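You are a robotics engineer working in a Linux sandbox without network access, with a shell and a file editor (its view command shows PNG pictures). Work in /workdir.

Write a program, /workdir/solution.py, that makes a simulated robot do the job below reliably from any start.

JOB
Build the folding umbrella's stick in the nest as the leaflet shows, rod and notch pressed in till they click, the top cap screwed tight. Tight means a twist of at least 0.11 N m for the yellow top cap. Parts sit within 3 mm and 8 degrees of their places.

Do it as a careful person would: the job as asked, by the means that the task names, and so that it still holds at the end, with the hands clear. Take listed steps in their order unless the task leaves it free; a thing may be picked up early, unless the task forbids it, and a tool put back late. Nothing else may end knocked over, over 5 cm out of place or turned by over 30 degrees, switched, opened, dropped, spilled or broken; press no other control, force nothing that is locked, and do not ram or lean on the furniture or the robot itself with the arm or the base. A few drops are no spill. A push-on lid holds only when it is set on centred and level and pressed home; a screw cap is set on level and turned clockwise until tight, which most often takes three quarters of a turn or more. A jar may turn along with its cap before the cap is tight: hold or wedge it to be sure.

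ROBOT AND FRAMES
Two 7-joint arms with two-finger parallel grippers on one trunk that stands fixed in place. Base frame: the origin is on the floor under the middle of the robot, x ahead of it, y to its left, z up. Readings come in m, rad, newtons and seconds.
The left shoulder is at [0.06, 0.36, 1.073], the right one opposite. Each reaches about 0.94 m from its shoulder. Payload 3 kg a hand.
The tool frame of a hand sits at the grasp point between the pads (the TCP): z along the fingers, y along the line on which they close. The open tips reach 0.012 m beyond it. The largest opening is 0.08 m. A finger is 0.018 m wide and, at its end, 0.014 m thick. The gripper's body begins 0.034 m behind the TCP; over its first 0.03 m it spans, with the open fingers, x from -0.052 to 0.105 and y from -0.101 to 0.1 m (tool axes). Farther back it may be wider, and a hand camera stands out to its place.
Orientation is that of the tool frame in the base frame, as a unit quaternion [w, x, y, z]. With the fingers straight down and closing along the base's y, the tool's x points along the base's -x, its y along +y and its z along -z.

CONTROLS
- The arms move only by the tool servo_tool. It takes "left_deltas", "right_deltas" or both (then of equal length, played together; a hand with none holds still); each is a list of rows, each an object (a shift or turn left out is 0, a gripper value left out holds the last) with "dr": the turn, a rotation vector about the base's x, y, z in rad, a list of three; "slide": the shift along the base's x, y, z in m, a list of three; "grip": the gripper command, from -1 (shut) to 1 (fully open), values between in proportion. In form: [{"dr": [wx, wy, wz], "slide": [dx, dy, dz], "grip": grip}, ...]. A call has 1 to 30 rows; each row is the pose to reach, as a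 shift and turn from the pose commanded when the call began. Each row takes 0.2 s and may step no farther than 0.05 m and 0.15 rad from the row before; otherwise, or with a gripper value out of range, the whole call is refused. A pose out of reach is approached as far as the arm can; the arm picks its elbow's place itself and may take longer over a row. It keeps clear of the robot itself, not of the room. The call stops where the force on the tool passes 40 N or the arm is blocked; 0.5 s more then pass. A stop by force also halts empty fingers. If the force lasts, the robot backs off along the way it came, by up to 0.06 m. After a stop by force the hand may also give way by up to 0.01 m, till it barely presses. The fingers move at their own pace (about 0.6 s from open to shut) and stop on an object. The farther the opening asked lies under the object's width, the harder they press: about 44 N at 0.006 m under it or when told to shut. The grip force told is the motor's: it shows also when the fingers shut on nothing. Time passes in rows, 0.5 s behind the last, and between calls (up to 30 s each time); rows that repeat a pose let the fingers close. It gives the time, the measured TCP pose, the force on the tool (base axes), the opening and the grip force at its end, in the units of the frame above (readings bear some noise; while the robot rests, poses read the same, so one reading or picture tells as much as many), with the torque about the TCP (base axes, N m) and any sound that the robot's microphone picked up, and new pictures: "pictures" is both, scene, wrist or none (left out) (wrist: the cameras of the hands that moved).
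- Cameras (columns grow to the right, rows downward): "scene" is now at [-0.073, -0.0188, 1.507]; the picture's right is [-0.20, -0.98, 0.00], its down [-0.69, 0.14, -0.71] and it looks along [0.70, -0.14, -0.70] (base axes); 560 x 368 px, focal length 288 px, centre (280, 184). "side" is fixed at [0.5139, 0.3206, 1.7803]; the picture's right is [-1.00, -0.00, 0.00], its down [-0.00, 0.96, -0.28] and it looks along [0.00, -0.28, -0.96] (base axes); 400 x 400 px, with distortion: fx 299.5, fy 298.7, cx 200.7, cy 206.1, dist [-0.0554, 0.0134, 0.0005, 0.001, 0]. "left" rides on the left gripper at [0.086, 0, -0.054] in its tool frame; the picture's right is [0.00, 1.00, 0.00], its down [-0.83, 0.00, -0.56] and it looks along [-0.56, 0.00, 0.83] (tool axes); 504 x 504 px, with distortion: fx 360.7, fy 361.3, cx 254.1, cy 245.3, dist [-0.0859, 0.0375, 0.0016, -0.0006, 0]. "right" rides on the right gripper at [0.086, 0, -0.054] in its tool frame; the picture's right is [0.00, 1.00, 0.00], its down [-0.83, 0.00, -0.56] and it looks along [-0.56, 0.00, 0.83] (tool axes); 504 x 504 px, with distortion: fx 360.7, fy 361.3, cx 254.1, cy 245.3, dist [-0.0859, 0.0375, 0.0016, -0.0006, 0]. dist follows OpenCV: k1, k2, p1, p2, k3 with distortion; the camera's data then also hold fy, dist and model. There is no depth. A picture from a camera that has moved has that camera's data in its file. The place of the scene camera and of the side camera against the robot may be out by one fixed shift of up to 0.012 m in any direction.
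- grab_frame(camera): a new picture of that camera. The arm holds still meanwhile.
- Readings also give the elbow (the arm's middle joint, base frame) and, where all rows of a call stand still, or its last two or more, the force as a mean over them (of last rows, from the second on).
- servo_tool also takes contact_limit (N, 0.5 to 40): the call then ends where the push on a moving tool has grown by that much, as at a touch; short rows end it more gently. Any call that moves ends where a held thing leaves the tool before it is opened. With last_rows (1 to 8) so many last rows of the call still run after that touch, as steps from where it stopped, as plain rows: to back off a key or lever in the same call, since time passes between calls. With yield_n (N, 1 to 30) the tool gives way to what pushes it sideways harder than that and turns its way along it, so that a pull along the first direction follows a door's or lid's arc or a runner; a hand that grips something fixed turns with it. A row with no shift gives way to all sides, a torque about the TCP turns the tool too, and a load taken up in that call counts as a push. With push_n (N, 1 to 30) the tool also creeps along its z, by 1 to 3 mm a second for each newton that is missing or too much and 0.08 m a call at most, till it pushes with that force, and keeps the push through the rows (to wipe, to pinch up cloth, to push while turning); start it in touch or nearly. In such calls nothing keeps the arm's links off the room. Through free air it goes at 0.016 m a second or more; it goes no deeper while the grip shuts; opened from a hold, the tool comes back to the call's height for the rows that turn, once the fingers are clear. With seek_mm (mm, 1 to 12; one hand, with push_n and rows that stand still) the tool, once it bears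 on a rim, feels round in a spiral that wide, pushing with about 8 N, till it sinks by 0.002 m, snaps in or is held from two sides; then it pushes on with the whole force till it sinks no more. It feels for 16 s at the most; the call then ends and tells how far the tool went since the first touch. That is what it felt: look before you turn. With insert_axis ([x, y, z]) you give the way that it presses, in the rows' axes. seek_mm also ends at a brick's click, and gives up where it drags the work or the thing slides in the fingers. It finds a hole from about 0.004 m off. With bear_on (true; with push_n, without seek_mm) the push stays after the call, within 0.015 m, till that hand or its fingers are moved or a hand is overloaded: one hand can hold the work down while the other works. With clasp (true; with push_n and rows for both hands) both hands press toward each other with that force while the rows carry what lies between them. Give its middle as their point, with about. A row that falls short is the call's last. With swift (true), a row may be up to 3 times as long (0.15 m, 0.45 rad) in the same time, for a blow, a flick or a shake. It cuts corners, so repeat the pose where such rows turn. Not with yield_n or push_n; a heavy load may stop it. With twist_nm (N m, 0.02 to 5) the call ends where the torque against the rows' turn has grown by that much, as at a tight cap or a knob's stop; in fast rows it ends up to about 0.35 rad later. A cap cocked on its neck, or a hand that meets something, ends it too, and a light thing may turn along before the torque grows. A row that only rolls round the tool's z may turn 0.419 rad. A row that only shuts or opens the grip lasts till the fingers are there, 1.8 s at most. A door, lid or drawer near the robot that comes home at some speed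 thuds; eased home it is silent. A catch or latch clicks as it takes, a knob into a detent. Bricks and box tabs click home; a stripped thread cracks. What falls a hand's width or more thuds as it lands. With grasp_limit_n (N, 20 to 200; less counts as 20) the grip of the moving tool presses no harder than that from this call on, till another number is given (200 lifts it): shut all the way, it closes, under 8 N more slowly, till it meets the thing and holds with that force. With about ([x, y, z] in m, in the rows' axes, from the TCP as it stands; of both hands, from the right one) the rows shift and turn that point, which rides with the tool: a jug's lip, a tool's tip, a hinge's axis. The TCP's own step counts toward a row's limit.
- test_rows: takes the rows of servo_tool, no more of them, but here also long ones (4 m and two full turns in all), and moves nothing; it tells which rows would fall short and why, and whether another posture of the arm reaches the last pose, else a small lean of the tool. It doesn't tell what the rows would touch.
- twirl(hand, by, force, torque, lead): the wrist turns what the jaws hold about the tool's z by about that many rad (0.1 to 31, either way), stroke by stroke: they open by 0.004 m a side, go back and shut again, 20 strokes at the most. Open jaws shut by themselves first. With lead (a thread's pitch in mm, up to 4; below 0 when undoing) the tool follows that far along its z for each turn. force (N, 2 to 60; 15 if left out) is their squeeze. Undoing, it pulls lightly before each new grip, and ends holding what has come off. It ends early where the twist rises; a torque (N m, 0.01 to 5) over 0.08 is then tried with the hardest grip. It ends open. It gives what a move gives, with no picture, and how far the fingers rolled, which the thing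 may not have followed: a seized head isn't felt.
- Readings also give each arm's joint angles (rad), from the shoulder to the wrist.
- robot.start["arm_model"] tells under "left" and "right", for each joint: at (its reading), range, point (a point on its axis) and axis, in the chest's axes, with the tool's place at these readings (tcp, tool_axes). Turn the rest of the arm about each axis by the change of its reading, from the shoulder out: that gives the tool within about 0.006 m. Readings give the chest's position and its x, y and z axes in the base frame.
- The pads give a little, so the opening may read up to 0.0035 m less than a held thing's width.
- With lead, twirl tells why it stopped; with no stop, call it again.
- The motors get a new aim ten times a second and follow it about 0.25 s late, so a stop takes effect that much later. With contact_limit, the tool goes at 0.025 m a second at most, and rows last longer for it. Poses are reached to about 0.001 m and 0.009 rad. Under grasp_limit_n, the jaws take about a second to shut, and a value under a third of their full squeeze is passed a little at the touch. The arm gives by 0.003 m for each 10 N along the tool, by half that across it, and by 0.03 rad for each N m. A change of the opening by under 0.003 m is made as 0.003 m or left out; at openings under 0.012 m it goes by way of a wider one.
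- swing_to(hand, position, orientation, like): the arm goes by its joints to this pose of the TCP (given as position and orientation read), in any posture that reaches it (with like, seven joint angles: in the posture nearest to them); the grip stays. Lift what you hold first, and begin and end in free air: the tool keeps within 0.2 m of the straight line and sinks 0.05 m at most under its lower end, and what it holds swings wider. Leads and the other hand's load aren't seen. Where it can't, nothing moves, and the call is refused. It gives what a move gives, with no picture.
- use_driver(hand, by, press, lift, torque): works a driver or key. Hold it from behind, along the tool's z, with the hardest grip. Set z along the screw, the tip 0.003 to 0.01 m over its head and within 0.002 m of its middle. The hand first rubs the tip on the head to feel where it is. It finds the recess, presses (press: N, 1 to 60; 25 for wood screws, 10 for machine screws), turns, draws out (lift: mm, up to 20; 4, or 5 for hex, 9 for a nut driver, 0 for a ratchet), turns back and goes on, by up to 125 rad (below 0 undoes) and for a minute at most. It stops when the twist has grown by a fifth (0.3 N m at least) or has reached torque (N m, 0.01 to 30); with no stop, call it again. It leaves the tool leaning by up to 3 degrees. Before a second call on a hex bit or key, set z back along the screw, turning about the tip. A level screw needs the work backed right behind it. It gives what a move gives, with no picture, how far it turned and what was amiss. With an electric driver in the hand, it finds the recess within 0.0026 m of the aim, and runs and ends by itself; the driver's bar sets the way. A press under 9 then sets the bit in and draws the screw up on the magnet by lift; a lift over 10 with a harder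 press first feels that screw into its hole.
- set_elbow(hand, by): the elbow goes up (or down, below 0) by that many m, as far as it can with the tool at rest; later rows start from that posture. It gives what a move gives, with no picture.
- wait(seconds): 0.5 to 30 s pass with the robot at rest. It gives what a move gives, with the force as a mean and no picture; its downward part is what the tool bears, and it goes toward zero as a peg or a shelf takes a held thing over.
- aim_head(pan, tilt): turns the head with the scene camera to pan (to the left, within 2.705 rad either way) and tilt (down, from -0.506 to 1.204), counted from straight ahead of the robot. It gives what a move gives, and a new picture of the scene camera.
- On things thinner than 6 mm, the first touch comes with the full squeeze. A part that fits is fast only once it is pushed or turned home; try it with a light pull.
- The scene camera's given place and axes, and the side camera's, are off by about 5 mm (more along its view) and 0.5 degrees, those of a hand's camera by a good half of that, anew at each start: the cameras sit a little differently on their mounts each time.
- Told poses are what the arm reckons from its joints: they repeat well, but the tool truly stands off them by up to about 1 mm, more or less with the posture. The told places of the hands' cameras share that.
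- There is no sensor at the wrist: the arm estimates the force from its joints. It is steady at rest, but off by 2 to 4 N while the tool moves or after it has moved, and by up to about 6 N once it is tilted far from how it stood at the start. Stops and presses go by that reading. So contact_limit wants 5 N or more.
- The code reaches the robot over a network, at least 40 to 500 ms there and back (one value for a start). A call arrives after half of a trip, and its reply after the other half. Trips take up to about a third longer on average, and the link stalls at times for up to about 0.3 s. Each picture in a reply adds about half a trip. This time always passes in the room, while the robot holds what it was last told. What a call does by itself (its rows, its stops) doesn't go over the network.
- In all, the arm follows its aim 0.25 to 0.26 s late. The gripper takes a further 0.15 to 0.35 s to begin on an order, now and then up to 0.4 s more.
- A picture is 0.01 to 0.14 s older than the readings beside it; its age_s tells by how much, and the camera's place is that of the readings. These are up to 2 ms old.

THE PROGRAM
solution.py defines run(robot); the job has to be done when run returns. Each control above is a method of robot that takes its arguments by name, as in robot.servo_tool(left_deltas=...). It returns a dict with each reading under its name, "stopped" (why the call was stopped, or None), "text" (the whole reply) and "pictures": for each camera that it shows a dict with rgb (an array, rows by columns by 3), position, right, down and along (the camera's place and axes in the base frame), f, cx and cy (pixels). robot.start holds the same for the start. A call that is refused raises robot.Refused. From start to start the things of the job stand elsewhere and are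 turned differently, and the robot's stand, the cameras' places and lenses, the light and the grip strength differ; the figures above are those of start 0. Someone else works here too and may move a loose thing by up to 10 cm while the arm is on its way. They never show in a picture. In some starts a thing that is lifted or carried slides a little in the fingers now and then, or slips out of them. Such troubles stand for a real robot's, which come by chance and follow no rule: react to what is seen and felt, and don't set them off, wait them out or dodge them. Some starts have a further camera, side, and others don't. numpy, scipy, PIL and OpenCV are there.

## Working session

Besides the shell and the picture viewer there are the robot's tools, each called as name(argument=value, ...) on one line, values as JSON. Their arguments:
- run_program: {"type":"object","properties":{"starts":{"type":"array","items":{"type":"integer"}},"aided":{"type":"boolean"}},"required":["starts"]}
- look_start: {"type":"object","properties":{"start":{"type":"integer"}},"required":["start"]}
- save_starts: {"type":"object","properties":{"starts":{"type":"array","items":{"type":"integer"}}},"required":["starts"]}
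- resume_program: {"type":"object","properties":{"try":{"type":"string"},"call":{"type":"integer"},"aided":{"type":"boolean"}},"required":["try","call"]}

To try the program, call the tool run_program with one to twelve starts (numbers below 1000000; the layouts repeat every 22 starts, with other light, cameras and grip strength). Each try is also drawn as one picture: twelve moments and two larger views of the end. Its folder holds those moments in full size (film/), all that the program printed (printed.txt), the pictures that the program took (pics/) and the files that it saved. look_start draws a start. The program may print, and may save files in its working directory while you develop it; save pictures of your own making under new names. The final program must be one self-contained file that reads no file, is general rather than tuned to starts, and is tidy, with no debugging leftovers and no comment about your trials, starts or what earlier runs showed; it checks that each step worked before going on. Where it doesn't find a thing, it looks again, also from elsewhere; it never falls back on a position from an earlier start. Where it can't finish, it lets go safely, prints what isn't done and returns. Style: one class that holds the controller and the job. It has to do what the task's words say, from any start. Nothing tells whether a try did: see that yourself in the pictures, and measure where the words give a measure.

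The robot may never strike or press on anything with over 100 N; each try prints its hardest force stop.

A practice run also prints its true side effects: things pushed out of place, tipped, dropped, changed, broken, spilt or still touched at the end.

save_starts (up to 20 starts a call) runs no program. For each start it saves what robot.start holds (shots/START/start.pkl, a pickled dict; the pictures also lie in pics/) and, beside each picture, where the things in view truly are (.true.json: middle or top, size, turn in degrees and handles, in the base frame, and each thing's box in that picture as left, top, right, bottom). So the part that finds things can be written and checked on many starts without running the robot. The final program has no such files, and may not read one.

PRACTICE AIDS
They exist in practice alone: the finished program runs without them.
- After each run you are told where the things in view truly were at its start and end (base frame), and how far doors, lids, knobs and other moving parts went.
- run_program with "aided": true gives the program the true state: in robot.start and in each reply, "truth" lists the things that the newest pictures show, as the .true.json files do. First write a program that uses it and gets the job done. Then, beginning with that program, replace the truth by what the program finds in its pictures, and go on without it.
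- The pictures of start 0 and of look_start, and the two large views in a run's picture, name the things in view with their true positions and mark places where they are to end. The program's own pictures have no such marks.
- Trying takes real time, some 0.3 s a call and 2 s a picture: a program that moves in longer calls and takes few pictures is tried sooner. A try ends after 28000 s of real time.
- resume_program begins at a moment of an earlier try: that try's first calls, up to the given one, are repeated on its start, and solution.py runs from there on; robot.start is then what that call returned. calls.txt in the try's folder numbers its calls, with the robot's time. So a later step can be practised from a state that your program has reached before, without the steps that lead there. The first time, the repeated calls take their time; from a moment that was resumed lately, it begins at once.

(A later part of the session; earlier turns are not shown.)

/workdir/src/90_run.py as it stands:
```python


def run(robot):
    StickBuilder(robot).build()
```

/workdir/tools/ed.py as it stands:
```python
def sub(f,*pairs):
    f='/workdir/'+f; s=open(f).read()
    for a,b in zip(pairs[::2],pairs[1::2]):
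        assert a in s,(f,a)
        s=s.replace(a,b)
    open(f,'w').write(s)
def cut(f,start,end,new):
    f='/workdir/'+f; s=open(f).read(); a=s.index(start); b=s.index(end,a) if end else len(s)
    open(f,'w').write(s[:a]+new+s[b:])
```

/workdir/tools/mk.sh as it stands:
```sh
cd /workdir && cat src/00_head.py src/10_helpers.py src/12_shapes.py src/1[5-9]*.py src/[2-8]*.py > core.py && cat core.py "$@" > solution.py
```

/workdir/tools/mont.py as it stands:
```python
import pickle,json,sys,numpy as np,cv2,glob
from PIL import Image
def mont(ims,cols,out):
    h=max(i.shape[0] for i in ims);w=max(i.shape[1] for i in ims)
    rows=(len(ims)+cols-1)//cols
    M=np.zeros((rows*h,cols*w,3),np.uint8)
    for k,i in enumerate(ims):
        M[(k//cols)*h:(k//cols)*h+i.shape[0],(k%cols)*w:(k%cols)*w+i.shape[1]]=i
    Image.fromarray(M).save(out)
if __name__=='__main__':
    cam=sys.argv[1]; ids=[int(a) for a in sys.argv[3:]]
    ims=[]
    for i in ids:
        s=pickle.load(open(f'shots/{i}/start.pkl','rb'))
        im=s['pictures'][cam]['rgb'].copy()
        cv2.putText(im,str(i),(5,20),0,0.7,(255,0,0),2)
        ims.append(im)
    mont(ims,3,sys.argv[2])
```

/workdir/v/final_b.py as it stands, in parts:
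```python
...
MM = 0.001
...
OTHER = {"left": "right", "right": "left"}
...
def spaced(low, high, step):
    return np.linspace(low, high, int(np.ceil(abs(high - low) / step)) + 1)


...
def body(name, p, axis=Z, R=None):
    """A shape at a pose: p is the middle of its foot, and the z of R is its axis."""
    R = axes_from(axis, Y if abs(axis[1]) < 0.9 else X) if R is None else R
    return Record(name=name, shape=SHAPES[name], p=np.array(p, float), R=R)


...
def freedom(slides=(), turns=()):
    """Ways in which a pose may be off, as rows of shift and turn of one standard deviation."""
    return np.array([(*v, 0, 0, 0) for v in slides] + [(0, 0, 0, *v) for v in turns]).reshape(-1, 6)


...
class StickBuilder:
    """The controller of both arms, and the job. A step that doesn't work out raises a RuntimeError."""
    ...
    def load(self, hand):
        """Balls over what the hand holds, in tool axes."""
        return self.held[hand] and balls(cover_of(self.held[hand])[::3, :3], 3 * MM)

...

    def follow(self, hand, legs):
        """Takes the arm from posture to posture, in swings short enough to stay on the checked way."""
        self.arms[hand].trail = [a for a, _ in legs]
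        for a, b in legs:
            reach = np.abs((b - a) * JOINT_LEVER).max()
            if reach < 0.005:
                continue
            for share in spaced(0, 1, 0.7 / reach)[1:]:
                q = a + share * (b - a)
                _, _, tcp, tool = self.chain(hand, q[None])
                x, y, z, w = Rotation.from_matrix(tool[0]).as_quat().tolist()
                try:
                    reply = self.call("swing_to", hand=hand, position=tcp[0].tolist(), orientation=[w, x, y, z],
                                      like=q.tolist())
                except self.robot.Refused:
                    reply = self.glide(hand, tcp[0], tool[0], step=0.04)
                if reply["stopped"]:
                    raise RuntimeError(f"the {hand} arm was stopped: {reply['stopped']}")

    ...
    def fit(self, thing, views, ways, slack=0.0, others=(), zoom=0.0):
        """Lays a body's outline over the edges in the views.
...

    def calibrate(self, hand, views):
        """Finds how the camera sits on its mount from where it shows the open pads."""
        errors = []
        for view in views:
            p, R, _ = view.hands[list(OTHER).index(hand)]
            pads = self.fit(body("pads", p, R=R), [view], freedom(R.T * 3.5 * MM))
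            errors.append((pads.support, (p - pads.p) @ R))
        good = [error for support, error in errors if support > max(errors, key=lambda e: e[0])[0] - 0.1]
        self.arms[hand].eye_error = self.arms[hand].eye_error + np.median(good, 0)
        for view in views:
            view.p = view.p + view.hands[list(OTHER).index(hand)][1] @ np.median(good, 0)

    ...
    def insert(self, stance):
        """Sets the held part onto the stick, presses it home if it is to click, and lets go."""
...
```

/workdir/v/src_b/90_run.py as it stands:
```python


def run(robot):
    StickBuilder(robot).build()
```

```bash
cd /workdir && python - <<'EOF'
import sys,glob; sys.path.insert(0,'tools')
from ed import sub
F=lambda s:[x for x in glob.glob('src/*.py') if s in open(x).read()][0]
sub(F('def calibrate'),'''        errors = []
        for view in views:
            p, R, _ = view.hands[list(OTHER).index(hand)]
            pads = self.fit(body("pads", p, R=R), [view], freedom(R.T * 3.5 * MM))
''','''        errors = []
        for view, leeway in itertools.product(views, np.linspace(3.5, 7, 8) * MM):
            p, R, _ = view.hands[list(OTHER).index(hand)]
            pads = self.fit(body("pads", p, R=R), [view], freedom(R.T * leeway))
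''','key=lambda e: e[0])[0] - 0.1]','key=lambda e: e[0])[0] - 0.05]')
sub(F('def follow'),'''        """Takes the arm from posture to posture, in swings short enough to stay on the checked way."""
        self.arms[hand].trail = [a for a, _ in legs]
''','''        """Takes the arm from posture to posture, in swings short enough to stay on the checked way.

        With a part in the hand they are so short that it gains little speed, and isn't flung if it slips.
        """
        self.arms[hand].trail = [a for a, _ in legs]
        longest = 0.12 if self.held[hand] else 0.7
''','spaced(0, 1, 0.7 / reach)','spaced(0, 1, longest / reach)')
EOF
sh tools/mk.sh src/90_run.py; diff v/final_b.py solution.py; cat > /tmp/cal2.py <<'EOF'
import sys; sys.path.insert(0,'/workdir/tools')
from st import *
import multiprocessing as mp
class Rb:
    class Refused(Exception): pass
def one(f):
    r=Rb(); r.start=pickle.load(open(f,'rb')); b=StickBuilder(r); out=[]
    for h in OTHER:
        res=[]
        for rep in range(2):
            b.arms[h].eye_error=np.zeros(3); b.calibrate(h,[b.view(h,r.start['pictures'][h])]); res.append(b.arms[h].eye_error*1000)
        out.append((f.split('/')[-2],h,np.array(res)))
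    return out
if __name__=='__main__':
    R=sum(mp.Pool(2).map(one,sorted(glob.glob('/workdir/shots/*/start.pkl'))),[]); old=pickle.load(open('/tmp/cal.pkl','rb')); D=[]
    for (s,h,E),(_,_,A,_) in zip(R,old):
        best=A.reshape(-1,4)[np.argmax(A[:,:,0])]; d=np.linalg.norm(E-best[1:],axis=1); D+=list(d)
        if d.max()>.6: print(s,h,E.round(1).tolist(),best.round(2))
    print(len(D),np.percentile(D,[50,95,99,100]), 'lowest best supports',np.sort([A[:,:,0].max() for _,_,A,_ in old])[:6])
EOF
OMP_NUM_THREADS=1 timeout 570 python /tmp/cal2.py; cp v/final_b.py solution.py
```

```text
501,502c501,502
<         usual = [(0.04, 0, 0), (0.09, 0, 0), (0.15, 0.02, 0), (0.22, 0.05, 0), (0.3, 0.08, 0), (0, 0, 0.08),
<                  (0.12, 0.05, 0.1), (0.02, 0.1, 0), (0.14, 0.16, 0)]
---
>         usual = [(0.02, 0, 0), (0.04, 0, 0), (0.065, 0, 0), (0.09, 0, 0), (0.12, 0, 0), (0.15, 0.02, 0),
>                  (0.22, 0.05, 0), (0.3, 0.08, 0), (0, 0, 0.08), (0.12, 0.05, 0.1), (0.02, 0.1, 0), (0.14, 0.16, 0)]
539c539,541
<             for stop in stops[np.argsort(cdist(stops * JOINT_LEVER, ends * JOINT_LEVER).sum(1))]:
---
>             price = cdist(stops * JOINT_LEVER, ends * JOINT_LEVER).sum(1)
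>             price += 30 * bool(self.held[hand]) * self.chain(hand, stops)[2][:, 2]  # a part is carried low
>             for stop in stops[np.argsort(price)]:
552c554,557
<         """Takes the arm from posture to posture, in swings short enough to stay on the checked way."""
---
>         """Takes the arm from posture to posture, in swings short enough to stay on the checked way.
> 
>         With a part in the hand they are so short that it gains little speed, and isn't flung if it slips.
>         """
553a559
>         longest = 0.12 if self.held[hand] else 0.7
558c564
<             for share in spaced(0, 1, 0.7 / reach)[1:]:
---
>             for share in spaced(0, 1, longest / reach)[1:]:
780c786
<         for view in views:
---
>         for view, leeway in itertools.product(views, np.linspace(3.5, 7, 8) * MM):
782c788
<             pads = self.fit(body("pads", p, R=R), [view], freedom(R.T * 3.5 * MM))
---
>             pads = self.fit(body("pads", p, R=R), [view], freedom(R.T * leeway))
784c790
<         good = [error for support, error in errors if support > max(errors, key=lambda e: e[0])[0] - 0.1]
---
>         good = [error for support, error in errors if support > max(errors, key=lambda e: e[0])[0] - 0.05]
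504 [0.    0.003 0.007 0.007] lowest best supports [0.453 0.466 0.506 0.513 0.534 0.56 ]
```

```bash
cd /workdir && sh tools/mk.sh src/90_run.py && cp solution.py v/final_c.py && md5sum solution.py && awk 'length>120' solution.py | wc -l && python -c "import solution"
```

```text
6a9dd6a75ca0a813e20b7e7d024a671e  solution.py
0
```

run_program(starts=[500,591,530,525,516,44,56,57,58,59,60,68])

```text
start 500: the program ran to its end; ended at 849 s after 394 calls; force stops 0; side effects: none; picture: runs/059_start500/film.png
truly, at the start (base frame, m): yellow handle middle [0.757, -0.062, 0.743], turned -71.0 degrees; silver tube middle [0.695, -0.051, 0.784], turned -82.0 degrees; black tube middle [0.704, -0.111, 0.787], turned -82.0 degrees; blue runner middle [0.66, -0.225, 0.738], turned -10.0 degrees; white rosette middle [0.627, -0.122, 0.744], turned -82.0 degrees; thin inner rod middle [0.686, 0.008, 0.792], turned -82.0 degrees; grey notch middle [0.519, -0.223, 0.735], turned 172.0 degrees; yellow top cap middle [0.548, -0.074, 0.728], turned -87.0 degrees; handle nest middle [0.67, 0.13, 0.736], turned -90.0 degrees; stick parts board middle [0.66, -0.087, 0.737], turned -82.0 degrees; handle of the blue end nippers middle [0.804, -0.143, 0.725], turned to 15.0 degrees (shut 0.0, open 15.0); blue end nippers middle [0.822, -0.15, 0.725], turned -118.0 degrees; stick leaflet middle [0.631, 0.459, 0.853], turned -94.0 degrees; stretcher middle [0.778, 0.289, 0.721], turned to 0.0 degrees (shut 0.0, open 165.0); stretcher middle [0.796, 0.285, 0.721], turned to 0.0 degrees (shut 0.0, open 165.0); single notch middle [0.855, 0.12, 0.726], turned -90.0 degrees
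truly, at the end (base frame, m): yellow handle middle [0.67, 0.13, 0.761], turned 22.0 degrees; silver tube middle [0.67, 0.129, 0.836], turned -108.0 degrees; black tube middle [0.67, 0.129, 0.846], turned -72.0 degrees; blue runner middle [0.67, 0.129, 0.815], turned 108.0 degrees; white rosette middle [0.67, 0.129, 0.911], turned -92.0 degrees; thin inner rod middle [0.67, 0.13, 0.822], turned -112.0 degrees; grey notch middle [0.67, 0.129, 0.906], turned 169.0 degrees; yellow top cap middle [0.67, 0.129, 0.921], turned -10.0 degrees; stick leaflet middle [0.631, 0.459, 0.853], turned -94.0 degrees
truly, parts that move: handle of the blue end nippers turns from 0 (shut) to 15 (open) degrees: 15 at the start, 15 to 15 on the way, 15 at the end; stretcher turns from 0 (shut) to 165 (open) degrees: 0 at the start, 0 to 0 on the way, 0 at the end; stretcher turns from 0 (shut) to 165 (open) degrees: 0 at the start, 0 to 0 on the way, 0 at the end; stretcher turns from 0 (shut) to 165 (open) degrees: 0 at the start, 0 to 0 on the way, 0 at the end; stretcher turns from 0 (shut) to 165 (open) degrees: 0 at the start, 0 to 0 on the way, 0 at the end; stretcher turns from 0 (shut) to 165 (open) degrees: 0 at the start, 0 to 0 on the way, 0 at the end; stretcher turns from 0 (shut) to 165 (open) degrees: 0 at the start, 0 to 0 on the way, 0 at the end; desk fan vanes turns from 0 (shut) to 180 (open) degrees: 0 at the start, 0 to 0 on the way, 0 at the end
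The stick is built and its cap is tight.

start 591: the program ran to its end; ended at 893 s after 400 calls; force stops 1, the hardest at 40 N; side effects: none; picture: runs/059_start591/film.png
truly, at the start (base frame, m): yellow handle middle [0.601, -0.375, 0.736], turned 174.0 degrees; silver tube middle [0.682, -0.168, 0.784], turned -89.0 degrees; black tube middle [0.682, -0.228, 0.787], turned -89.0 degrees; blue runner middle [0.738, -0.271, 0.733], turned 178.0 degrees; white rosette middle [0.604, -0.229, 0.744], turned -89.0 degrees; thin inner rod middle [0.681, -0.108, 0.792], turned -89.0 degrees; grey notch middle [0.728, -0.1, 0.736], turned 69.0 degrees; yellow top cap middle [0.525, -0.125, 0.728], turned 84.0 degrees; stick leaflet middle [0.63, 0.348, 0.853], turned -86.0 degrees; handle nest middle [0.67, 0.03, 0.736], turned -90.0 degrees; stretcher middle [0.778, 0.189, 0.721], turned to 0.0 degrees (shut 0.0, open 165.0); stretcher middle [0.796, 0.185, 0.721], turned to 0.0 degrees (shut 0.0, open 165.0); stretcher middle [0.812, 0.181, 0.721], turned to 0.0 degrees (shut 0.0, open 165.0); stick parts board middle [0.642, -0.199, 0.737], turned -89.0 degrees; stretcher middle [0.83, 0.189, 0.721], turned to 0.0 degrees (shut 0.0, open 165.0); stretcher middle [0.846, 0.185, 0.721], turned to 0.0 degrees (shut 0.0, open 165.0)
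truly, at the end (base frame, m): yellow handle middle [0.67, 0.029, 0.761], turned -90.0 degrees; silver tube middle [0.67, 0.029, 0.836], turned -88.0 degrees; black tube middle [0.67, 0.029, 0.846], turned -88.0 degrees; blue runner middle [0.67, 0.029, 0.815], turned -88.0 degrees; white rosette middle [0.669, 0.029, 0.911], turned -131.0 degrees; thin inner rod middle [0.67, 0.029, 0.822], turned -74.0 degrees; grey notch middle [0.67, 0.029, 0.906], turned 62.0 degrees; yellow top cap middle [0.67, 0.029, 0.921], turned 111.0 degrees; stick leaflet middle [0.63, 0.348, 0.853], turned -86.0 degrees
truly, parts that move: stretcher turns from 0 (shut) to 165 (open) degrees: 0 at the start, 0 to 0 on the way, 0 at the end; stretcher turns from 0 (shut) to 165 (open) degrees: 0 at the start, 0 to 0 on the way, 0 at the end; stretcher turns from 0 (shut) to 165 (open) degrees: 0 at the start, 0 to 0 on the way, 0 at the end; stretcher turns from 0 (shut) to 165 (open) degrees: 0 at the start, 0 to 0 on the way, 0 at the end; stretcher turns from 0 (shut) to 165 (open) degrees: 0 at the start, 0 to 0 on the way, 0 at the end; handle of the blue end nippers turns from 0 (shut) to 15 (open) degrees: 15 at the start, 15 to 15 on the way, 15 at the end; long tie wire turns from -130 (shut) to 130 (open) degrees: 0 at the start, 0 to 0 on the way, 0 at the end; spare end of the long tie wire turns from -130 (shut) to 130 (open) degrees: 0 at the start, 0 to 0 on the way, 0 at the end
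The stick is built and its cap is tight.

start 530: the program ran to its end; ended at 1060 s after 474 calls; force stops 0; side effects: none; picture: runs/059_start530/film.png
truly, at the start (base frame, m): yellow handle middle [0.759, -0.063, 0.736], turned -88.0 degrees; silver tube middle [0.68, -0.12, 0.784], turned -90.0 degrees; black tube middle [0.68, -0.18, 0.787], turned -90.0 degrees; blue runner middle [0.573, -0.008, 0.738], turned 60.0 degrees; white rosette middle [0.602, -0.18, 0.744], turned -90.0 degrees; thin inner rod middle [0.68, -0.06, 0.792], turned -90.0 degrees; grey notch middle [0.748, -0.189, 0.735], turned 30.0 degrees; yellow top cap middle [0.54, -0.137, 0.728], turned -70.0 degrees; handle nest middle [0.67, 0.08, 0.736], turned -90.0 degrees; stick leaflet middle [0.635, 0.371, 0.853], turned -90.0 degrees; stretcher middle [0.778, 0.239, 0.721], turned to 0.0 degrees (shut 0.0, open 165.0); stretcher middle [0.796, 0.235, 0.721], turned to 0.0 degrees (shut 0.0, open 165.0); stick parts board middle [0.64, -0.15, 0.737], turned -90.0 degrees; stretcher middle [0.812, 0.231, 0.721], turned to 0.0 degrees (shut 0.0, open 165.0); single notch middle [0.855, 0.07, 0.726], turned -90.0 degrees; stretcher middle [0.83, 0.239, 0.721], turned to 0.0 degrees (shut 0.0, open 165.0)
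truly, at the end (base frame, m): yellow handle middle [0.67, 0.079, 0.761], turned -31.0 degrees; silver tube middle [0.67, 0.079, 0.836], turned -77.0 degrees; black tube middle [0.67, 0.079, 0.846], turned -77.0 degrees; blue runner middle [0.67, 0.079, 0.815], turned 139.0 degrees; white rosette middle [0.671, 0.079, 0.911], turned -107.0 degrees; grey notch middle [0.67, 0.079, 0.906], turned 110.0 degrees; yellow top cap middle [0.67, 0.079, 0.921], turned -63.0 degrees; stick leaflet middle [0.635, 0.371, 0.853], turned -90.0 degrees
truly, parts that move: stretcher turns from 0 (shut) to 165 (open) degrees: 0 at the start, 0 to 0 on the way, 0 at the end; stretcher turns from 0 (shut) to 165 (open) degrees: 0 at the start, 0 to 0 on the way, 0 at the end; stretcher turns from 0 (shut) to 165 (open) degrees: 0 at the start, 0 to 0 on the way, 0 at the end; stretcher turns from 0 (shut) to 165 (open) degrees: 0 at the start, 0 to 0 on the way, 0 at the end; handle of the blue end nippers turns from 0 (shut) to 15 (open) degrees: 15 at the start, 15 to 15 on the way, 15 at the end; stretcher turns from 0 (shut) to 165 (open) degrees: 0 at the start, 0 to 0 on the way, 0 at the end; desk fan vanes turns from 0 (shut) to 180 (open) degrees: 0 at the start, 0 to 0 on the way, 0 at the end; spare end of the long tie wire turns from -130 (shut) to 130 (open) degrees: 0 at the start, 0 to 0 on the way, 0 at the end
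The stick is built and its cap is tight.

start 525: the program ran to its end; ended at 879 s after 402 calls; force stops 0; side effects: none; picture: runs/059_start525/film.png
truly, at the start (base frame, m): yellow handle middle [0.601, -0.375, 0.736], turned 174.0 degrees; silver tube middle [0.682, -0.168, 0.784], turned -89.0 degrees; black tube middle [0.682, -0.228, 0.787], turned -89.0 degrees; blue runner middle [0.738, -0.271, 0.733], turned 178.0 degrees; white rosette middle [0.604, -0.229, 0.744], turned -89.0 degrees; thin inner rod middle [0.681, -0.108, 0.792], turned -89.0 degrees; grey notch middle [0.728, -0.1, 0.736], turned 69.0 degrees; yellow top cap middle [0.525, -0.125, 0.728], turned 84.0 degrees; handle nest middle [0.67, 0.03, 0.736], turned -90.0 degrees; stick parts board middle [0.642, -0.199, 0.737], turned -89.0 degrees
truly, at the end (base frame, m): yellow handle middle [0.67, 0.03, 0.761], turned -91.0 degrees; silver tube middle [0.67, 0.03, 0.836], turned -83.0 degrees; black tube middle [0.67, 0.03, 0.846], turned -83.0 degrees; blue runner middle [0.669, 0.03, 0.816], turned -92.0 degrees; white rosette middle [0.669, 0.03, 0.911], turned -132.0 degrees; grey notch middle [0.669, 0.03, 0.906], turned 136.0 degrees; yellow top cap middle [0.669, 0.03, 0.921], turned -6.0 degrees; stick leaflet middle [0.63, 0.349, 0.853], turned -86.0 degrees
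truly, parts that move: stretcher turns from 0 (shut) to 165 (open) degrees: 0 at the start, 0 to 0 on the way, 0 at the end; stretcher turns from 0 (shut) to 165 (open) degrees: 0 at the start, 0 to 0 on the way, 0 at the end; stretcher turns from 0 (shut) to 165 (open) degrees: 0 at the start, 0 to 0 on the way, 0 at the end; stretcher turns from 0 (shut) to 165 (open) degrees: 0 at the start, 0 to 0 on the way, 0 at the end; handle of the blue end nippers turns from 0 (shut) to 15 (open) degrees: 15 at the start, 15 to 15 on the way, 15 at the end; spare end of the long tie wire turns from -130 (shut) to 130 (open) degrees: 0 at the start, 0 to 0 on the way, 0 at the end; spare end of the long tie wire turns from -130 (shut) to 130 (open) degrees: 0 at the start, 0 to 0 on the way, 0 at the end; spare end of the long tie wire turns from -130 (shut) to 130 (open) degrees: 0 at the start, 0 to 0 on the way, 0 at the end
The stick is built and its cap is tight.

start 516: the program ran to its end; ended at 966 s after 388 calls; force stops 0; side effects: none; picture: runs/059_start516/film.png
truly, at the start (base frame, m): yellow handle middle [0.621, -0.2, 0.743], turned 104.0 degrees; silver tube middle [0.803, -0.129, 0.784], turned -86.0 degrees; black tube middle [0.807, -0.189, 0.787], turned -86.0 degrees; blue runner middle [0.791, -0.307, 0.738], turned -143.0 degrees; white rosette middle [0.729, -0.194, 0.744], turned -86.0 degrees; thin inner rod middle [0.8, -0.069, 0.792], turned -86.0 degrees; grey notch middle [0.665, -0.095, 0.735], turned 32.0 degrees; yellow top cap middle [0.692, -0.302, 0.728], turned 79.0 degrees; stick leaflet middle [0.737, 0.404, 0.853], turned -92.0 degrees; stick parts board middle [0.765, -0.161, 0.737], turned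 -86.0 degrees; handle nest middle [0.77, 0.08, 0.736], turned -90.0 degrees
truly, at the end (base frame, m): yellow handle middle [0.771, 0.08, 0.761], turned 121.0 degrees; silver tube middle [0.771, 0.08, 0.836], turned -126.0 degrees; black tube middle [0.771, 0.08, 0.846], turned -54.0 degrees; blue runner middle [0.771, 0.08, 0.815], turned -126.0 degrees; white rosette middle [0.772, 0.081, 0.911], turned -72.0 degrees; grey notch middle [0.771, 0.08, 0.906], turned -16.0 degrees; yellow top cap middle [0.771, 0.08, 0.921], turned 44.0 degrees; stick leaflet middle [0.737, 0.404, 0.853], turned -92.0 degrees
truly, parts that move: stretcher turns from 0 (shut) to 165 (open) degrees: 0 at the start, 0 to 0 on the way, 0 at the end; stretcher turns from 0 (shut) to 165 (open) degrees: 0 at the start, 0 to 0 on the way, 0 at the end; stretcher turns from 0 (shut) to 165 (open) degrees: 0 at the start, 0 to 0 on the way, 0 at the end; handle of the blue end nippers turns from 0 (shut) to 15 (open) degrees: 15 at the start, 15 to 15 on the way, 15 at the end; spare end of the long tie wire turns from -130 (shut) to 130 (open) degrees: 0 at the start, 0 to 0 on the way, 0 at the end; spare end of the long tie wire turns from -130 (shut) to 130 (open) degrees: 0 at the start, 0 to 0 on the way, 0 at the end; long tie wire turns from -130 (shut) to 130 (open) degrees: 0 at the start, 0 to 0 on the way, 0 at the end; spare end of the long tie wire turns from -130 (shut) to 130 (open) degrees: 0 at the start, 0 to 0 on the way, 0 at the end
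The stick is built and its cap is tight.

start 44: the program ran to its end; ended at 1090 s after 438 calls; force stops 0; side effects: none; picture: runs/059_start44/film.png
truly, at the start (base frame, m): yellow handle middle [0.574, -0.312, 0.743], turned 70.0 degrees; silver tube middle [0.76, -0.156, 0.784], turned -95.0 degrees; black tube middle [0.754, -0.215, 0.787], turned -95.0 degrees; blue runner middle [0.692, -0.278, 0.75], turned -107.0 degrees; white rosette middle [0.677, -0.209, 0.744], turned -95.0 degrees; thin inner rod middle [0.765, -0.096, 0.792], turned -95.0 degrees; grey notch middle [0.729, -0.353, 0.735], turned -63.0 degrees; yellow top cap middle [0.563, -0.159, 0.728], turned 45.0 degrees; handle nest middle [0.72, 0.03, 0.736], turned -90.0 degrees; stick parts board middle [0.717, -0.182, 0.737], turned -95.0 degrees; stick leaflet middle [0.689, 0.355, 0.853], turned -84.0 degrees; stretcher middle [0.828, 0.189, 0.721], turned to 0.0 degrees (shut 0.0, open 165.0); stretcher middle [0.846, 0.185, 0.721], turned to 0.0 degrees (shut 0.0, open 165.0); single notch middle [0.905, 0.02, 0.726], turned -90.0 degrees; single notch middle [0.905, -0.025, 0.726], turned -75.0 degrees; stretcher middle [0.862, 0.181, 0.721], turned to 0.0 degrees (shut 0.0, open 165.0)
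truly, at the end (base frame, m): yellow handle middle [0.72, 0.029, 0.761], turned 95.0 degrees; silver tube middle [0.72, 0.029, 0.836], turned -69.0 degrees; black tube middle [0.72, 0.029, 0.846], turned -69.0 degrees; blue runner middle [0.72, 0.029, 0.815], turned -70.0 degrees; white rosette middle [0.72, 0.029, 0.911], turned -148.0 degrees; grey notch middle [0.72, 0.028, 0.906], turned -22.0 degrees; yellow top cap middle [0.72, 0.028, 0.921], turned 85.0 degrees; stick leaflet middle [0.689, 0.355, 0.853], turned -84.0 degrees
truly, parts that move: stretcher turns from 0 (shut) to 165 (open) degrees: 0 at the start, 0 to 0 on the way, 0 at the end; stretcher turns from 0 (shut) to 165 (open) degrees: 0 at the start, 0 to 0 on the way, 0 at the end; stretcher turns from 0 (shut) to 165 (open) degrees: 0 at the start, 0 to 0 on the way, 0 at the end; handle of the blue end nippers turns from 0 (shut) to 15 (open) degrees: 15 at the start, 15 to 15 on the way, 15 at the end; spare end of the long tie wire turns from -130 (shut) to 130 (open) degrees: 0 at the start, 0 to 0 on the way, 0 at the end; spare end of the long tie wire turns from -130 (shut) to 130 (open) degrees: 0 at the start, 0 to 0 on the way, 0 at the end; long tie wire turns from -130 (shut) to 130 (open) degrees: -0 at the start, -0 to -0 on the way, -0 at the end; long tie wire turns from -130 (shut) to 130 (open) degrees: 0 at the start, 0 to 0 on the way, 0 at the end
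Trying again: the right arm was stopped: stopped (right hand): the held thing left the tool; the commanded pose is now the measured one.
The stick is built and its cap is tight.

start 56: the program ran to its end; ended at 1133 s after 493 calls; force stops 0; side effects: none; picture: runs/059_start56/film.png
truly, at the start (base frame, m): yellow handle middle [0.707, -0.21, 0.755], turned -101.0 degrees; silver tube middle [0.729, -0.073, 0.784], turned -84.0 degrees; black tube middle [0.735, -0.132, 0.787], turned -84.0 degrees; blue runner middle [0.788, -0.176, 0.738], turned -11.0 degrees; white rosette middle [0.657, -0.14, 0.744], turned -84.0 degrees; thin inner rod middle [0.723, -0.013, 0.792], turned -84.0 degrees; grey notch middle [0.777, -0.086, 0.736], turned -17.0 degrees; yellow top cap middle [0.602, -0.11, 0.728], turned 101.0 degrees; handle nest middle [0.72, 0.13, 0.736], turned -90.0 degrees; stick parts board middle [0.692, -0.106, 0.737], turned -84.0 degrees; stick leaflet middle [0.7, 0.421, 0.853], turned -93.0 degrees; stretcher middle [0.828, 0.289, 0.721], turned to 0.0 degrees (shut 0.0, open 165.0); stretcher middle [0.846, 0.285, 0.721], turned to 0.0 degrees (shut 0.0, open 165.0); handle of the blue end nippers middle [0.854, -0.143, 0.725], turned to 15.0 degrees (shut 0.0, open 15.0)
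truly, at the end (base frame, m): yellow handle middle [0.719, 0.13, 0.761], turned -61.0 degrees; silver tube middle [0.719, 0.13, 0.836], turned -111.0 degrees; black tube middle [0.719, 0.13, 0.846], turned -75.0 degrees; blue runner middle [0.719, 0.13, 0.816], turned 1.0 degrees; white rosette middle [0.719, 0.13, 0.911], turned -121.0 degrees; grey notch middle [0.719, 0.13, 0.906], turned 163.0 degrees; yellow top cap middle [0.719, 0.13, 0.921], turned 95.0 degrees; stick leaflet middle [0.7, 0.421, 0.853], turned -93.0 degrees
truly, parts that move: stretcher turns from 0 (shut) to 165 (open) degrees: 0 at the start, 0 to 0 on the way, 0 at the end; stretcher turns from 0 (shut) to 165 (open) degrees: 0 at the start, 0 to 0 on the way, 0 at the end; handle of the blue end nippers turns from 0 (shut) to 15 (open) degrees: 15 at the start, 15 to 15 on the way, 15 at the end; stretcher turns from 0 (shut) to 165 (open) degrees: 0 at the start, 0 to 0 on the way, 0 at the end; stretcher turns from 0 (shut) to 165 (open) degrees: 0 at the start, 0 to 0 on the way, 0 at the end; stretcher turns from 0 (shut) to 165 (open) degrees: 0 at the start, 0 to 0 on the way, 0 at the end; spare end of the long tie wire turns from -130 (shut) to 130 (open) degrees: 0 at the start, 0 to 0 on the way, 0 at the end; spare end of the long tie wire turns from -130 (shut) to 130 (open) degrees: 0 at the start, 0 to 0 on the way, 0 at the end
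Trying again: the notch is no longer in the right hand.
The stick is built and its cap is tight.

start 57: the program ran to its end; ended at 937 s after 386 calls; force stops 0; side effects: none; picture: runs/059_start57/film.png
truly, at the start (base frame, m): yellow handle middle [0.636, 0.141, 0.743], turned -4.0 degrees; silver tube middle [0.68, 0.03, 0.784], turned -90.0 degrees; black tube middle [0.68, -0.03, 0.787], turned -90.0 degrees; blue runner middle [0.606, -0.14, 0.738], turned -155.0 degrees; white rosette middle [0.602, -0.03, 0.744], turned -90.0 degrees; thin inner rod middle [0.68, 0.09, 0.792], turned -90.0 degrees; grey notch middle [0.746, -0.117, 0.735], turned 53.0 degrees; yellow top cap middle [0.524, 0.1, 0.728], turned 95.0 degrees; handle nest middle [0.67, 0.23, 0.736], turned -90.0 degrees; stick leaflet middle [0.638, 0.521, 0.853], turned -90.0 degrees; stretcher middle [0.778, 0.389, 0.721], turned to 0.0 degrees (shut 0.0, open 165.0); stick parts board middle [0.64, 0.0, 0.737], turned -90.0 degrees; stretcher middle [0.796, 0.385, 0.721], turned to 0.0 degrees (shut 0.0, open 165.0); single notch middle [0.855, 0.22, 0.726], turned -90.0 degrees; stretcher middle [0.812, 0.381, 0.721], turned to 0.0 degrees (shut 0.0, open 165.0); single notch middle [0.855, 0.175, 0.726], turned -75.0 degrees
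truly, at the end (base frame, m): yellow handle middle [0.67, 0.23, 0.761], turned 82.0 degrees; silver tube middle [0.67, 0.23, 0.836], turned 10.0 degrees; black tube middle [0.669, 0.23, 0.846], turned -26.0 degrees; blue runner middle [0.669, 0.229, 0.816], turned -36.0 degrees; white rosette middle [0.67, 0.229, 0.911], turned -16.0 degrees; grey notch middle [0.669, 0.23, 0.906], turned 129.0 degrees; yellow top cap middle [0.669, 0.23, 0.921], turned 93.0 degrees; stick leaflet middle [0.638, 0.521, 0.853], turned -90.0 degrees
truly, parts that move: stretcher turns from 0 (shut) to 165 (open) degrees: 0 at the start, 0 to 0 on the way, 0 at the end; stretcher turns from 0 (shut) to 165 (open) degrees: 0 at the start, 0 to 0 on the way, 0 at the end; stretcher turns from 0 (shut) to 165 (open) degrees: 0 at the start, 0 to 0 on the way, 0 at the end; handle of the blue end nippers turns from 0 (shut) to 15 (open) degrees: 15 at the start, 15 to 15 on the way, 15 at the end; stretcher turns from 0 (shut) to 165 (open) degrees: 0 at the start, 0 to 0 on the way, 0 at the end; stretcher turns from 0 (shut) to 165 (open) degrees: 0 at the start, 0 to 0 on the way, 0 at the end; stretcher turns from 0 (shut) to 165 (open) degrees: 0 at the start, 0 to 0 on the way, 0 at the end; spare end of the long tie wire turns from -130 (shut) to 130 (open) degrees: 0 at the start, 0 to 0 on the way, 0 at the end
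The stick is built and its cap is tight.

start 58: the program ran to its end; ended at 909 s after 375 calls; force stops 0; side effects: none; picture: runs/059_start58/film.png
truly, at the start (base frame, m): yellow handle middle [0.582, -0.189, 0.743], turned 35.0 degrees; silver tube middle [0.754, -0.185, 0.784], turned -89.0 degrees; black tube middle [0.755, -0.245, 0.787], turned -89.0 degrees; blue runner middle [0.801, -0.166, 0.738], turned 110.0 degrees; white rosette middle [0.677, -0.246, 0.744], turned -89.0 degrees; thin inner rod middle [0.754, -0.125, 0.792], turned -89.0 degrees; grey notch middle [0.728, -0.078, 0.736], turned 175.0 degrees; yellow top cap middle [0.659, -0.351, 0.734], turned -28.0 degrees; handle nest middle [0.72, 0.03, 0.736], turned -90.0 degrees; stick leaflet middle [0.689, 0.328, 0.853], turned -85.0 degrees; stick parts board middle [0.715, -0.216, 0.737], turned -89.0 degrees
truly, at the end (base frame, m): yellow handle middle [0.721, 0.03, 0.761], turned 47.0 degrees; silver tube middle [0.721, 0.03, 0.836], turned -93.0 degrees; black tube middle [0.721, 0.029, 0.846], turned -93.0 degrees; blue runner middle [0.721, 0.029, 0.816], turned 118.0 degrees; white rosette middle [0.721, 0.029, 0.911], turned -137.0 degrees; thin inner rod middle [0.721, 0.03, 0.822], turned -76.0 degrees; grey notch middle [0.721, 0.029, 0.906], turned 89.0 degrees; yellow top cap middle [0.721, 0.029, 0.921], turned 84.0 degrees; stick leaflet middle [0.689, 0.328, 0.853], turned -85.0 degrees
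truly, parts that move: stretcher turns from 0 (shut) to 165 (open) degrees: 0 at the start, 0 to 0 on the way, 0 at the end; stretcher turns from 0 (shut) to 165 (open) degrees: 0 at the start, 0 to 0 on the way, 0 at the end; stretcher turns from 0 (shut) to 165 (open) degrees: 0 at the start, 0 to 0 on the way, 0 at the end; stretcher turns from 0 (shut) to 165 (open) degrees: 0 at the start, 0 to 0 on the way, 0 at the end; handle of the blue end nippers turns from 0 (shut) to 15 (open) degrees: 15 at the start, 15 to 15 on the way, 15 at the end; spare end of the long tie wire turns from -130 (shut) to 130 (open) degrees: 0 at the start, 0 to 0 on the way, 0 at the end; spare end of the long tie wire turns from -130 (shut) to 130 (open) degrees: 0 at the start, 0 to 0 on the way, 0 at the end; spare end of the long tie wire turns from -130 (shut) to 130 (open) degrees: 0 at the start, 0 to 0 on the way, 0 at the end
The stick is built and its cap is tight.

start 59: the program ran to its end; ended at 1182 s after 580 calls; force stops 0; side effects: none; picture: runs/059_start59/film.png
truly, at the start (base frame, m): yellow handle middle [0.626, -0.292, 0.755], turned -13.0 degrees; silver tube middle [0.692, -0.155, 0.784], turned -91.0 degrees; black tube middle [0.691, -0.215, 0.787], turned -91.0 degrees; blue runner middle [0.698, -0.38, 0.738], turned 68.0 degrees; white rosette middle [0.613, -0.214, 0.744], turned -91.0 degrees; thin inner rod middle [0.693, -0.095, 0.792], turned -91.0 degrees; grey notch middle [0.743, -0.145, 0.736], turned 7.0 degrees; yellow top cap middle [0.691, -0.036, 0.731], turned -153.0 degrees; handle nest middle [0.67, 0.03, 0.736], turned -90.0 degrees; stick leaflet middle [0.652, 0.366, 0.853], turned -91.0 degrees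; stretcher middle [0.778, 0.189, 0.721], turned to 0.0 degrees (shut 0.0, open 165.0); stretcher middle [0.796, 0.185, 0.721], turned to 0.0 degrees (shut 0.0, open 165.0); stretcher middle [0.812, 0.181, 0.721], turned to 0.0 degrees (shut 0.0, open 165.0); stretcher middle [0.83, 0.189, 0.721], turned to 0.0 degrees (shut 0.0, open 165.0); stick parts board middle [0.652, -0.184, 0.737], turned -91.0 degrees; stretcher middle [0.846, 0.185, 0.721], turned to 0.0 degrees (shut 0.0, open 165.0)
truly, at the end (base frame, m): yellow handle middle [0.67, 0.031, 0.761], turned 11.0 degrees; silver tube middle [0.67, 0.031, 0.836], turned -76.0 degrees; black tube middle [0.67, 0.031, 0.846], turned -76.0 degrees; blue runner middle [0.669, 0.032, 0.816], turned 100.0 degrees; white rosette middle [0.67, 0.031, 0.911], turned -151.0 degrees; grey notch middle [0.67, 0.031, 0.906], turned 78.0 degrees; yellow top cap middle [0.545, 0.057, 0.729], turned 126.0 degrees; stick leaflet middle [0.652, 0.366, 0.853], turned -91.0 degrees
truly, parts that move: stretcher turns from 0 (shut) to 165 (open) degrees: 0 at the start, 0 to 0 on the way, 0 at the end; stretcher turns from 0 (shut) to 165 (open) degrees: 0 at the start, 0 to 0 on the way, 0 at the end; stretcher turns from 0 (shut) to 165 (open) degrees: 0 at the start, 0 to 0 on the way, 0 at the end; stretcher turns from 0 (shut) to 165 (open) degrees: 0 at the start, 0 to 0 on the way, 0 at the end; stretcher turns from 0 (shut) to 165 (open) degrees: 0 at the start, 0 to 0 on the way, 0 at the end; stretcher turns from 0 (shut) to 165 (open) degrees: 0 at the start, 0 to 0 on the way, 0 at the end; handle of the blue end nippers turns from 0 (shut) to 15 (open) degrees: 15 at the start, 15 to 15 on the way, 15 at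 the end; spare end of the long tie wire turns from -130 (shut) to 130 (open) degrees: 0 at the start, 0 to 0 on the way, 0 at the end
Giving up: the cap could not be put on. Not done: cap.

start 60: the program ran to its end; ended at 885 s after 418 calls; force stops 0; side effects: none; picture: runs/059_start60/film.png
truly, at the start (base frame, m): yellow handle middle [0.757, -0.062, 0.743], turned -71.0 degrees; silver tube middle [0.695, -0.051, 0.784], turned -82.0 degrees; black tube middle [0.704, -0.111, 0.787], turned -82.0 degrees; blue runner middle [0.66, -0.225, 0.738], turned -10.0 degrees; white rosette middle [0.627, -0.122, 0.744], turned -82.0 degrees; thin inner rod middle [0.686, 0.008, 0.792], turned -82.0 degrees; grey notch middle [0.519, -0.223, 0.735], turned 172.0 degrees; yellow top cap middle [0.548, -0.074, 0.728], turned -87.0 degrees; handle nest middle [0.67, 0.13, 0.736], turned -90.0 degrees; stick parts board middle [0.66, -0.087, 0.737], turned -82.0 degrees; stretcher middle [0.778, 0.289, 0.721], turned to 0.0 degrees (shut 0.0, open 165.0); single notch middle [0.855, 0.12, 0.726], turned -90.0 degrees; single notch middle [0.855, 0.075, 0.726], turned -75.0 degrees; stretcher middle [0.796, 0.285, 0.721], turned to 0.0 degrees (shut 0.0, open 165.0); single notch middle [0.855, 0.03, 0.726], turned -60.0 degrees; stick leaflet middle [0.631, 0.459, 0.853], turned -94.0 degrees
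truly, at the end (base frame, m): yellow handle middle [0.67, 0.13, 0.761], turned -154.0 degrees; silver tube middle [0.67, 0.129, 0.836], turned -113.0 degrees; black tube middle [0.67, 0.129, 0.846], turned -77.0 degrees; blue runner middle [0.67, 0.129, 0.815], turned -5.0 degrees; white rosette middle [0.67, 0.128, 0.911], turned -96.0 degrees; thin inner rod middle [0.67, 0.13, 0.822], turned -113.0 degrees; grey notch middle [0.671, 0.129, 0.906], turned 166.0 degrees; yellow top cap middle [0.671, 0.129, 0.921], turned -14.0 degrees; stick leaflet middle [0.631, 0.459, 0.853], turned -94.0 degrees
truly, parts that move: stretcher turns from 0 (shut) to 165 (open) degrees: 0 at the start, 0 to 0 on the way, 0 at the end; stretcher turns from 0 (shut) to 165 (open) degrees: 0 at the start, 0 to 0 on the way, 0 at the end; handle of the blue end nippers turns from 0 (shut) to 15 (open) degrees: 15 at the start, 15 to 15 on the way, 15 at the end; stretcher turns from 0 (shut) to 165 (open) degrees: 0 at the start, 0 to 0 on the way, 0 at the end; stretcher turns from 0 (shut) to 165 (open) degrees: 0 at the start, 0 to 0 on the way, 0 at the end; stretcher turns from 0 (shut) to 165 (open) degrees: 0 at the start, 0 to 0 on the way, 0 at the end; stretcher turns from 0 (shut) to 165 (open) degrees: 0 at the start, 0 to 0 on the way, 0 at the end; desk fan vanes turns from 0 (shut) to 180 (open) degrees: 0 at the start, 0 to 0 on the way, 0 at the end
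The stick is built and its cap is tight.

start 68: the program ran to its end; ended at 976 s after 450 calls; force stops 1, the hardest at 40 N; side effects: none; picture: runs/059_start68/film.png
truly, at the start (base frame, m): yellow handle middle [0.759, -0.063, 0.736], turned -88.0 degrees; silver tube middle [0.68, -0.12, 0.784], turned -90.0 degrees; black tube middle [0.68, -0.18, 0.787], turned -90.0 degrees; blue runner middle [0.573, -0.008, 0.738], turned 60.0 degrees; white rosette middle [0.602, -0.18, 0.744], turned -90.0 degrees; thin inner rod middle [0.68, -0.06, 0.792], turned -90.0 degrees; grey notch middle [0.748, -0.189, 0.735], turned 30.0 degrees; yellow top cap middle [0.54, -0.137, 0.728], turned -70.0 degrees; stick leaflet middle [0.635, 0.371, 0.853], turned -90.0 degrees; handle nest middle [0.67, 0.08, 0.736], turned -90.0 degrees; stretcher middle [0.778, 0.239, 0.721], turned to 0.0 degrees (shut 0.0, open 165.0); stretcher middle [0.796, 0.235, 0.721], turned to 0.0 degrees (shut 0.0, open 165.0); stretcher middle [0.812, 0.231, 0.721], turned to 0.0 degrees (shut 0.0, open 165.0); stick parts board middle [0.64, -0.15, 0.737], turned -90.0 degrees; stretcher middle [0.83, 0.239, 0.721], turned to 0.0 degrees (shut 0.0, open 165.0); stretcher middle [0.846, 0.235, 0.721], turned to 0.0 degrees (shut 0.0, open 165.0)
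truly, at the end (base frame, m): yellow handle middle [0.67, 0.08, 0.761], turned -26.0 degrees; silver tube middle [0.67, 0.08, 0.836], turned -80.0 degrees; black tube middle [0.67, 0.08, 0.846], turned -80.0 degrees; blue runner middle [0.67, 0.08, 0.815], turned 136.0 degrees; white rosette middle [0.67, 0.08, 0.911], turned -109.0 degrees; grey notch middle [0.67, 0.08, 0.906], turned 91.0 degrees; yellow top cap middle [0.67, 0.08, 0.921], turned -16.0 degrees; stick leaflet middle [0.635, 0.371, 0.853], turned -90.0 degrees
truly, parts that move: stretcher turns from 0 (shut) to 165 (open) degrees: 0 at the start, 0 to 0 on the way, 0 at the end; stretcher turns from 0 (shut) to 165 (open) degrees: 0 at the start, 0 to 0 on the way, 0 at the end; stretcher turns from 0 (shut) to 165 (open) degrees: 0 at the start, 0 to 0 on the way, 0 at the end; stretcher turns from 0 (shut) to 165 (open) degrees: 0 at the start, 0 to 0 on the way, 0 at the end; stretcher turns from 0 (shut) to 165 (open) degrees: 0 at the start, 0 to 0 on the way, 0 at the end; handle of the blue end nippers turns from 0 (shut) to 15 (open) degrees: 15 at the start, 15 to 15 on the way, 15 at the end; desk fan vanes turns from 0 (shut) to 180 (open) degrees: 0 at the start, 0 to 0 on the way, 0 at the end; spare end of the long tie wire turns from -130 (shut) to 130 (open) degrees: 0 at the start, 0 to 0 on the way, 0 at the end
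The stick is built and its cap is tight.
```

```bash
cd /workdir && md5sum solution.py && ls runs/059_start59/pics | grep png | tr '\n' ' ' | sed 's/.png//g; s/_left/l/g; s/_right/r/g' | awk '{for(i=NF-62;i<=NF;i++) printf "%s ", $i; print ""}'; python - <<'EOF'
import sys,glob,json; sys.path.insert(0,'tools')
from mont import mont
import numpy as np, cv2
from PIL import Image
fs=sorted(glob.glob('runs/059_start59/pics/*.png'))[-54:]
ims=[]
for f in fs[::2][:27]:
    im=np.array(Image.open(f).convert('RGB'))[132:372,132:372].copy(); im=cv2.resize(im,(170,170))
    cv2.putText(im,f.split('/')[-1][:5],(4,14),0,.5,(255,0,0),2); ims.append(im)
mont(ims,9,'m59.png')
EOF
sed -n '/    def grips(/,/    def hand_poses/p' solution.py | grep -v '^$'; grep -n '"cap":' solution.py; grep -n "^def part" -A14 solution.py
```

```text
6a9dd6a75ca0a813e20b7e7d024a671e  solution.py
162l 162r 169l 169r 177r 182r 187r 203l 203r 210l 210r 218r 220r 223r 241l 241r 251l 251r 260r 279l 279r 285l 285r 292r 296r 301r 309r 339l 344l 349l 359l 376l 379l 381l 386l 406l 409l 414l 424l 441l 444l 446l 454r 473r 478r 483r 491l 506l 509l 514l 521l 538l 541l 546l 554l 570l 573l 579l 585l 606l 609l 614l 621l 
    def grips(name, lean):
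        """Poses of the part in the hand with its axis leaning so from the tool's, cheapest first."""
        axis = np.array([np.sin(lean), 0, -np.cos(lean)])
        outward = np.cross(Y, axis) * -np.sign(np.round(axis[0], 3))
        grips = [Record(held=body(name, PAD_MIDDLE + out * outward - height * axis, R=axes_from(axis, Y)),
                        price=0.15 * rank + 80 * out, picks=None, stances={})
                 for rank, height in enumerate(PARTS[name].grips)
                 for out in ((0, 2.5 * MM, 4.5 * MM, 6 * MM) if outward.any() else (0,))]
        return sorted((grip for grip in grips if cover_of(grip.held)[:, 2].min() > -0.03), key=lambda grip: grip.price)
    def hand_poses(self, held, feet, axes, way_out, world):
202:    "cap": shape([(12.4, 0), (12.4, 10.8), (9.6, 15.3)], [(3, 0)]),
286:    "cap": part("notch", 178.2, 24.8, (9.5, 12, 7, 14, 4), "yellow", 9, 16, hole=-1),
267:def part(onto, seat, width, grips, colour="new", core=3.5, span=9, hole=0, clicks=False, let_go=None):
268-    """A part, all in mm.
269-
270-    It goes onto another one, with its foot at seat over the nest's plate, and is let go there or at
271-    let_go. It is held where it has that width, at one of the heights in grips. Seen from any side, its
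272-    colour covers the radius core and ends within span. A blind hole is in its top (1) or foot (-1).
273-    """
274-    return Record(onto=onto, seat=seat * MM, let_go=(let_go or seat) * MM, width=width * MM, clicks=clicks,
275-                  grips=np.array(grips) * MM, colour=colour, core=core * MM, span=span * MM, hole=hole)
276-
277-
278-PARTS = {
279-    "handle": part("nest", 0, 32, (30, 35, 39, 43), "yellow", 15, 32, hole=1),
280-    "rod": part("handle", 24, 7, (92, 100, 108, 114, 75, 60), clicks=True),
281-    "silver tube": part("rod", 46, 10, (76, 84, 92, 98, 60, 44, 28, 18)),
```

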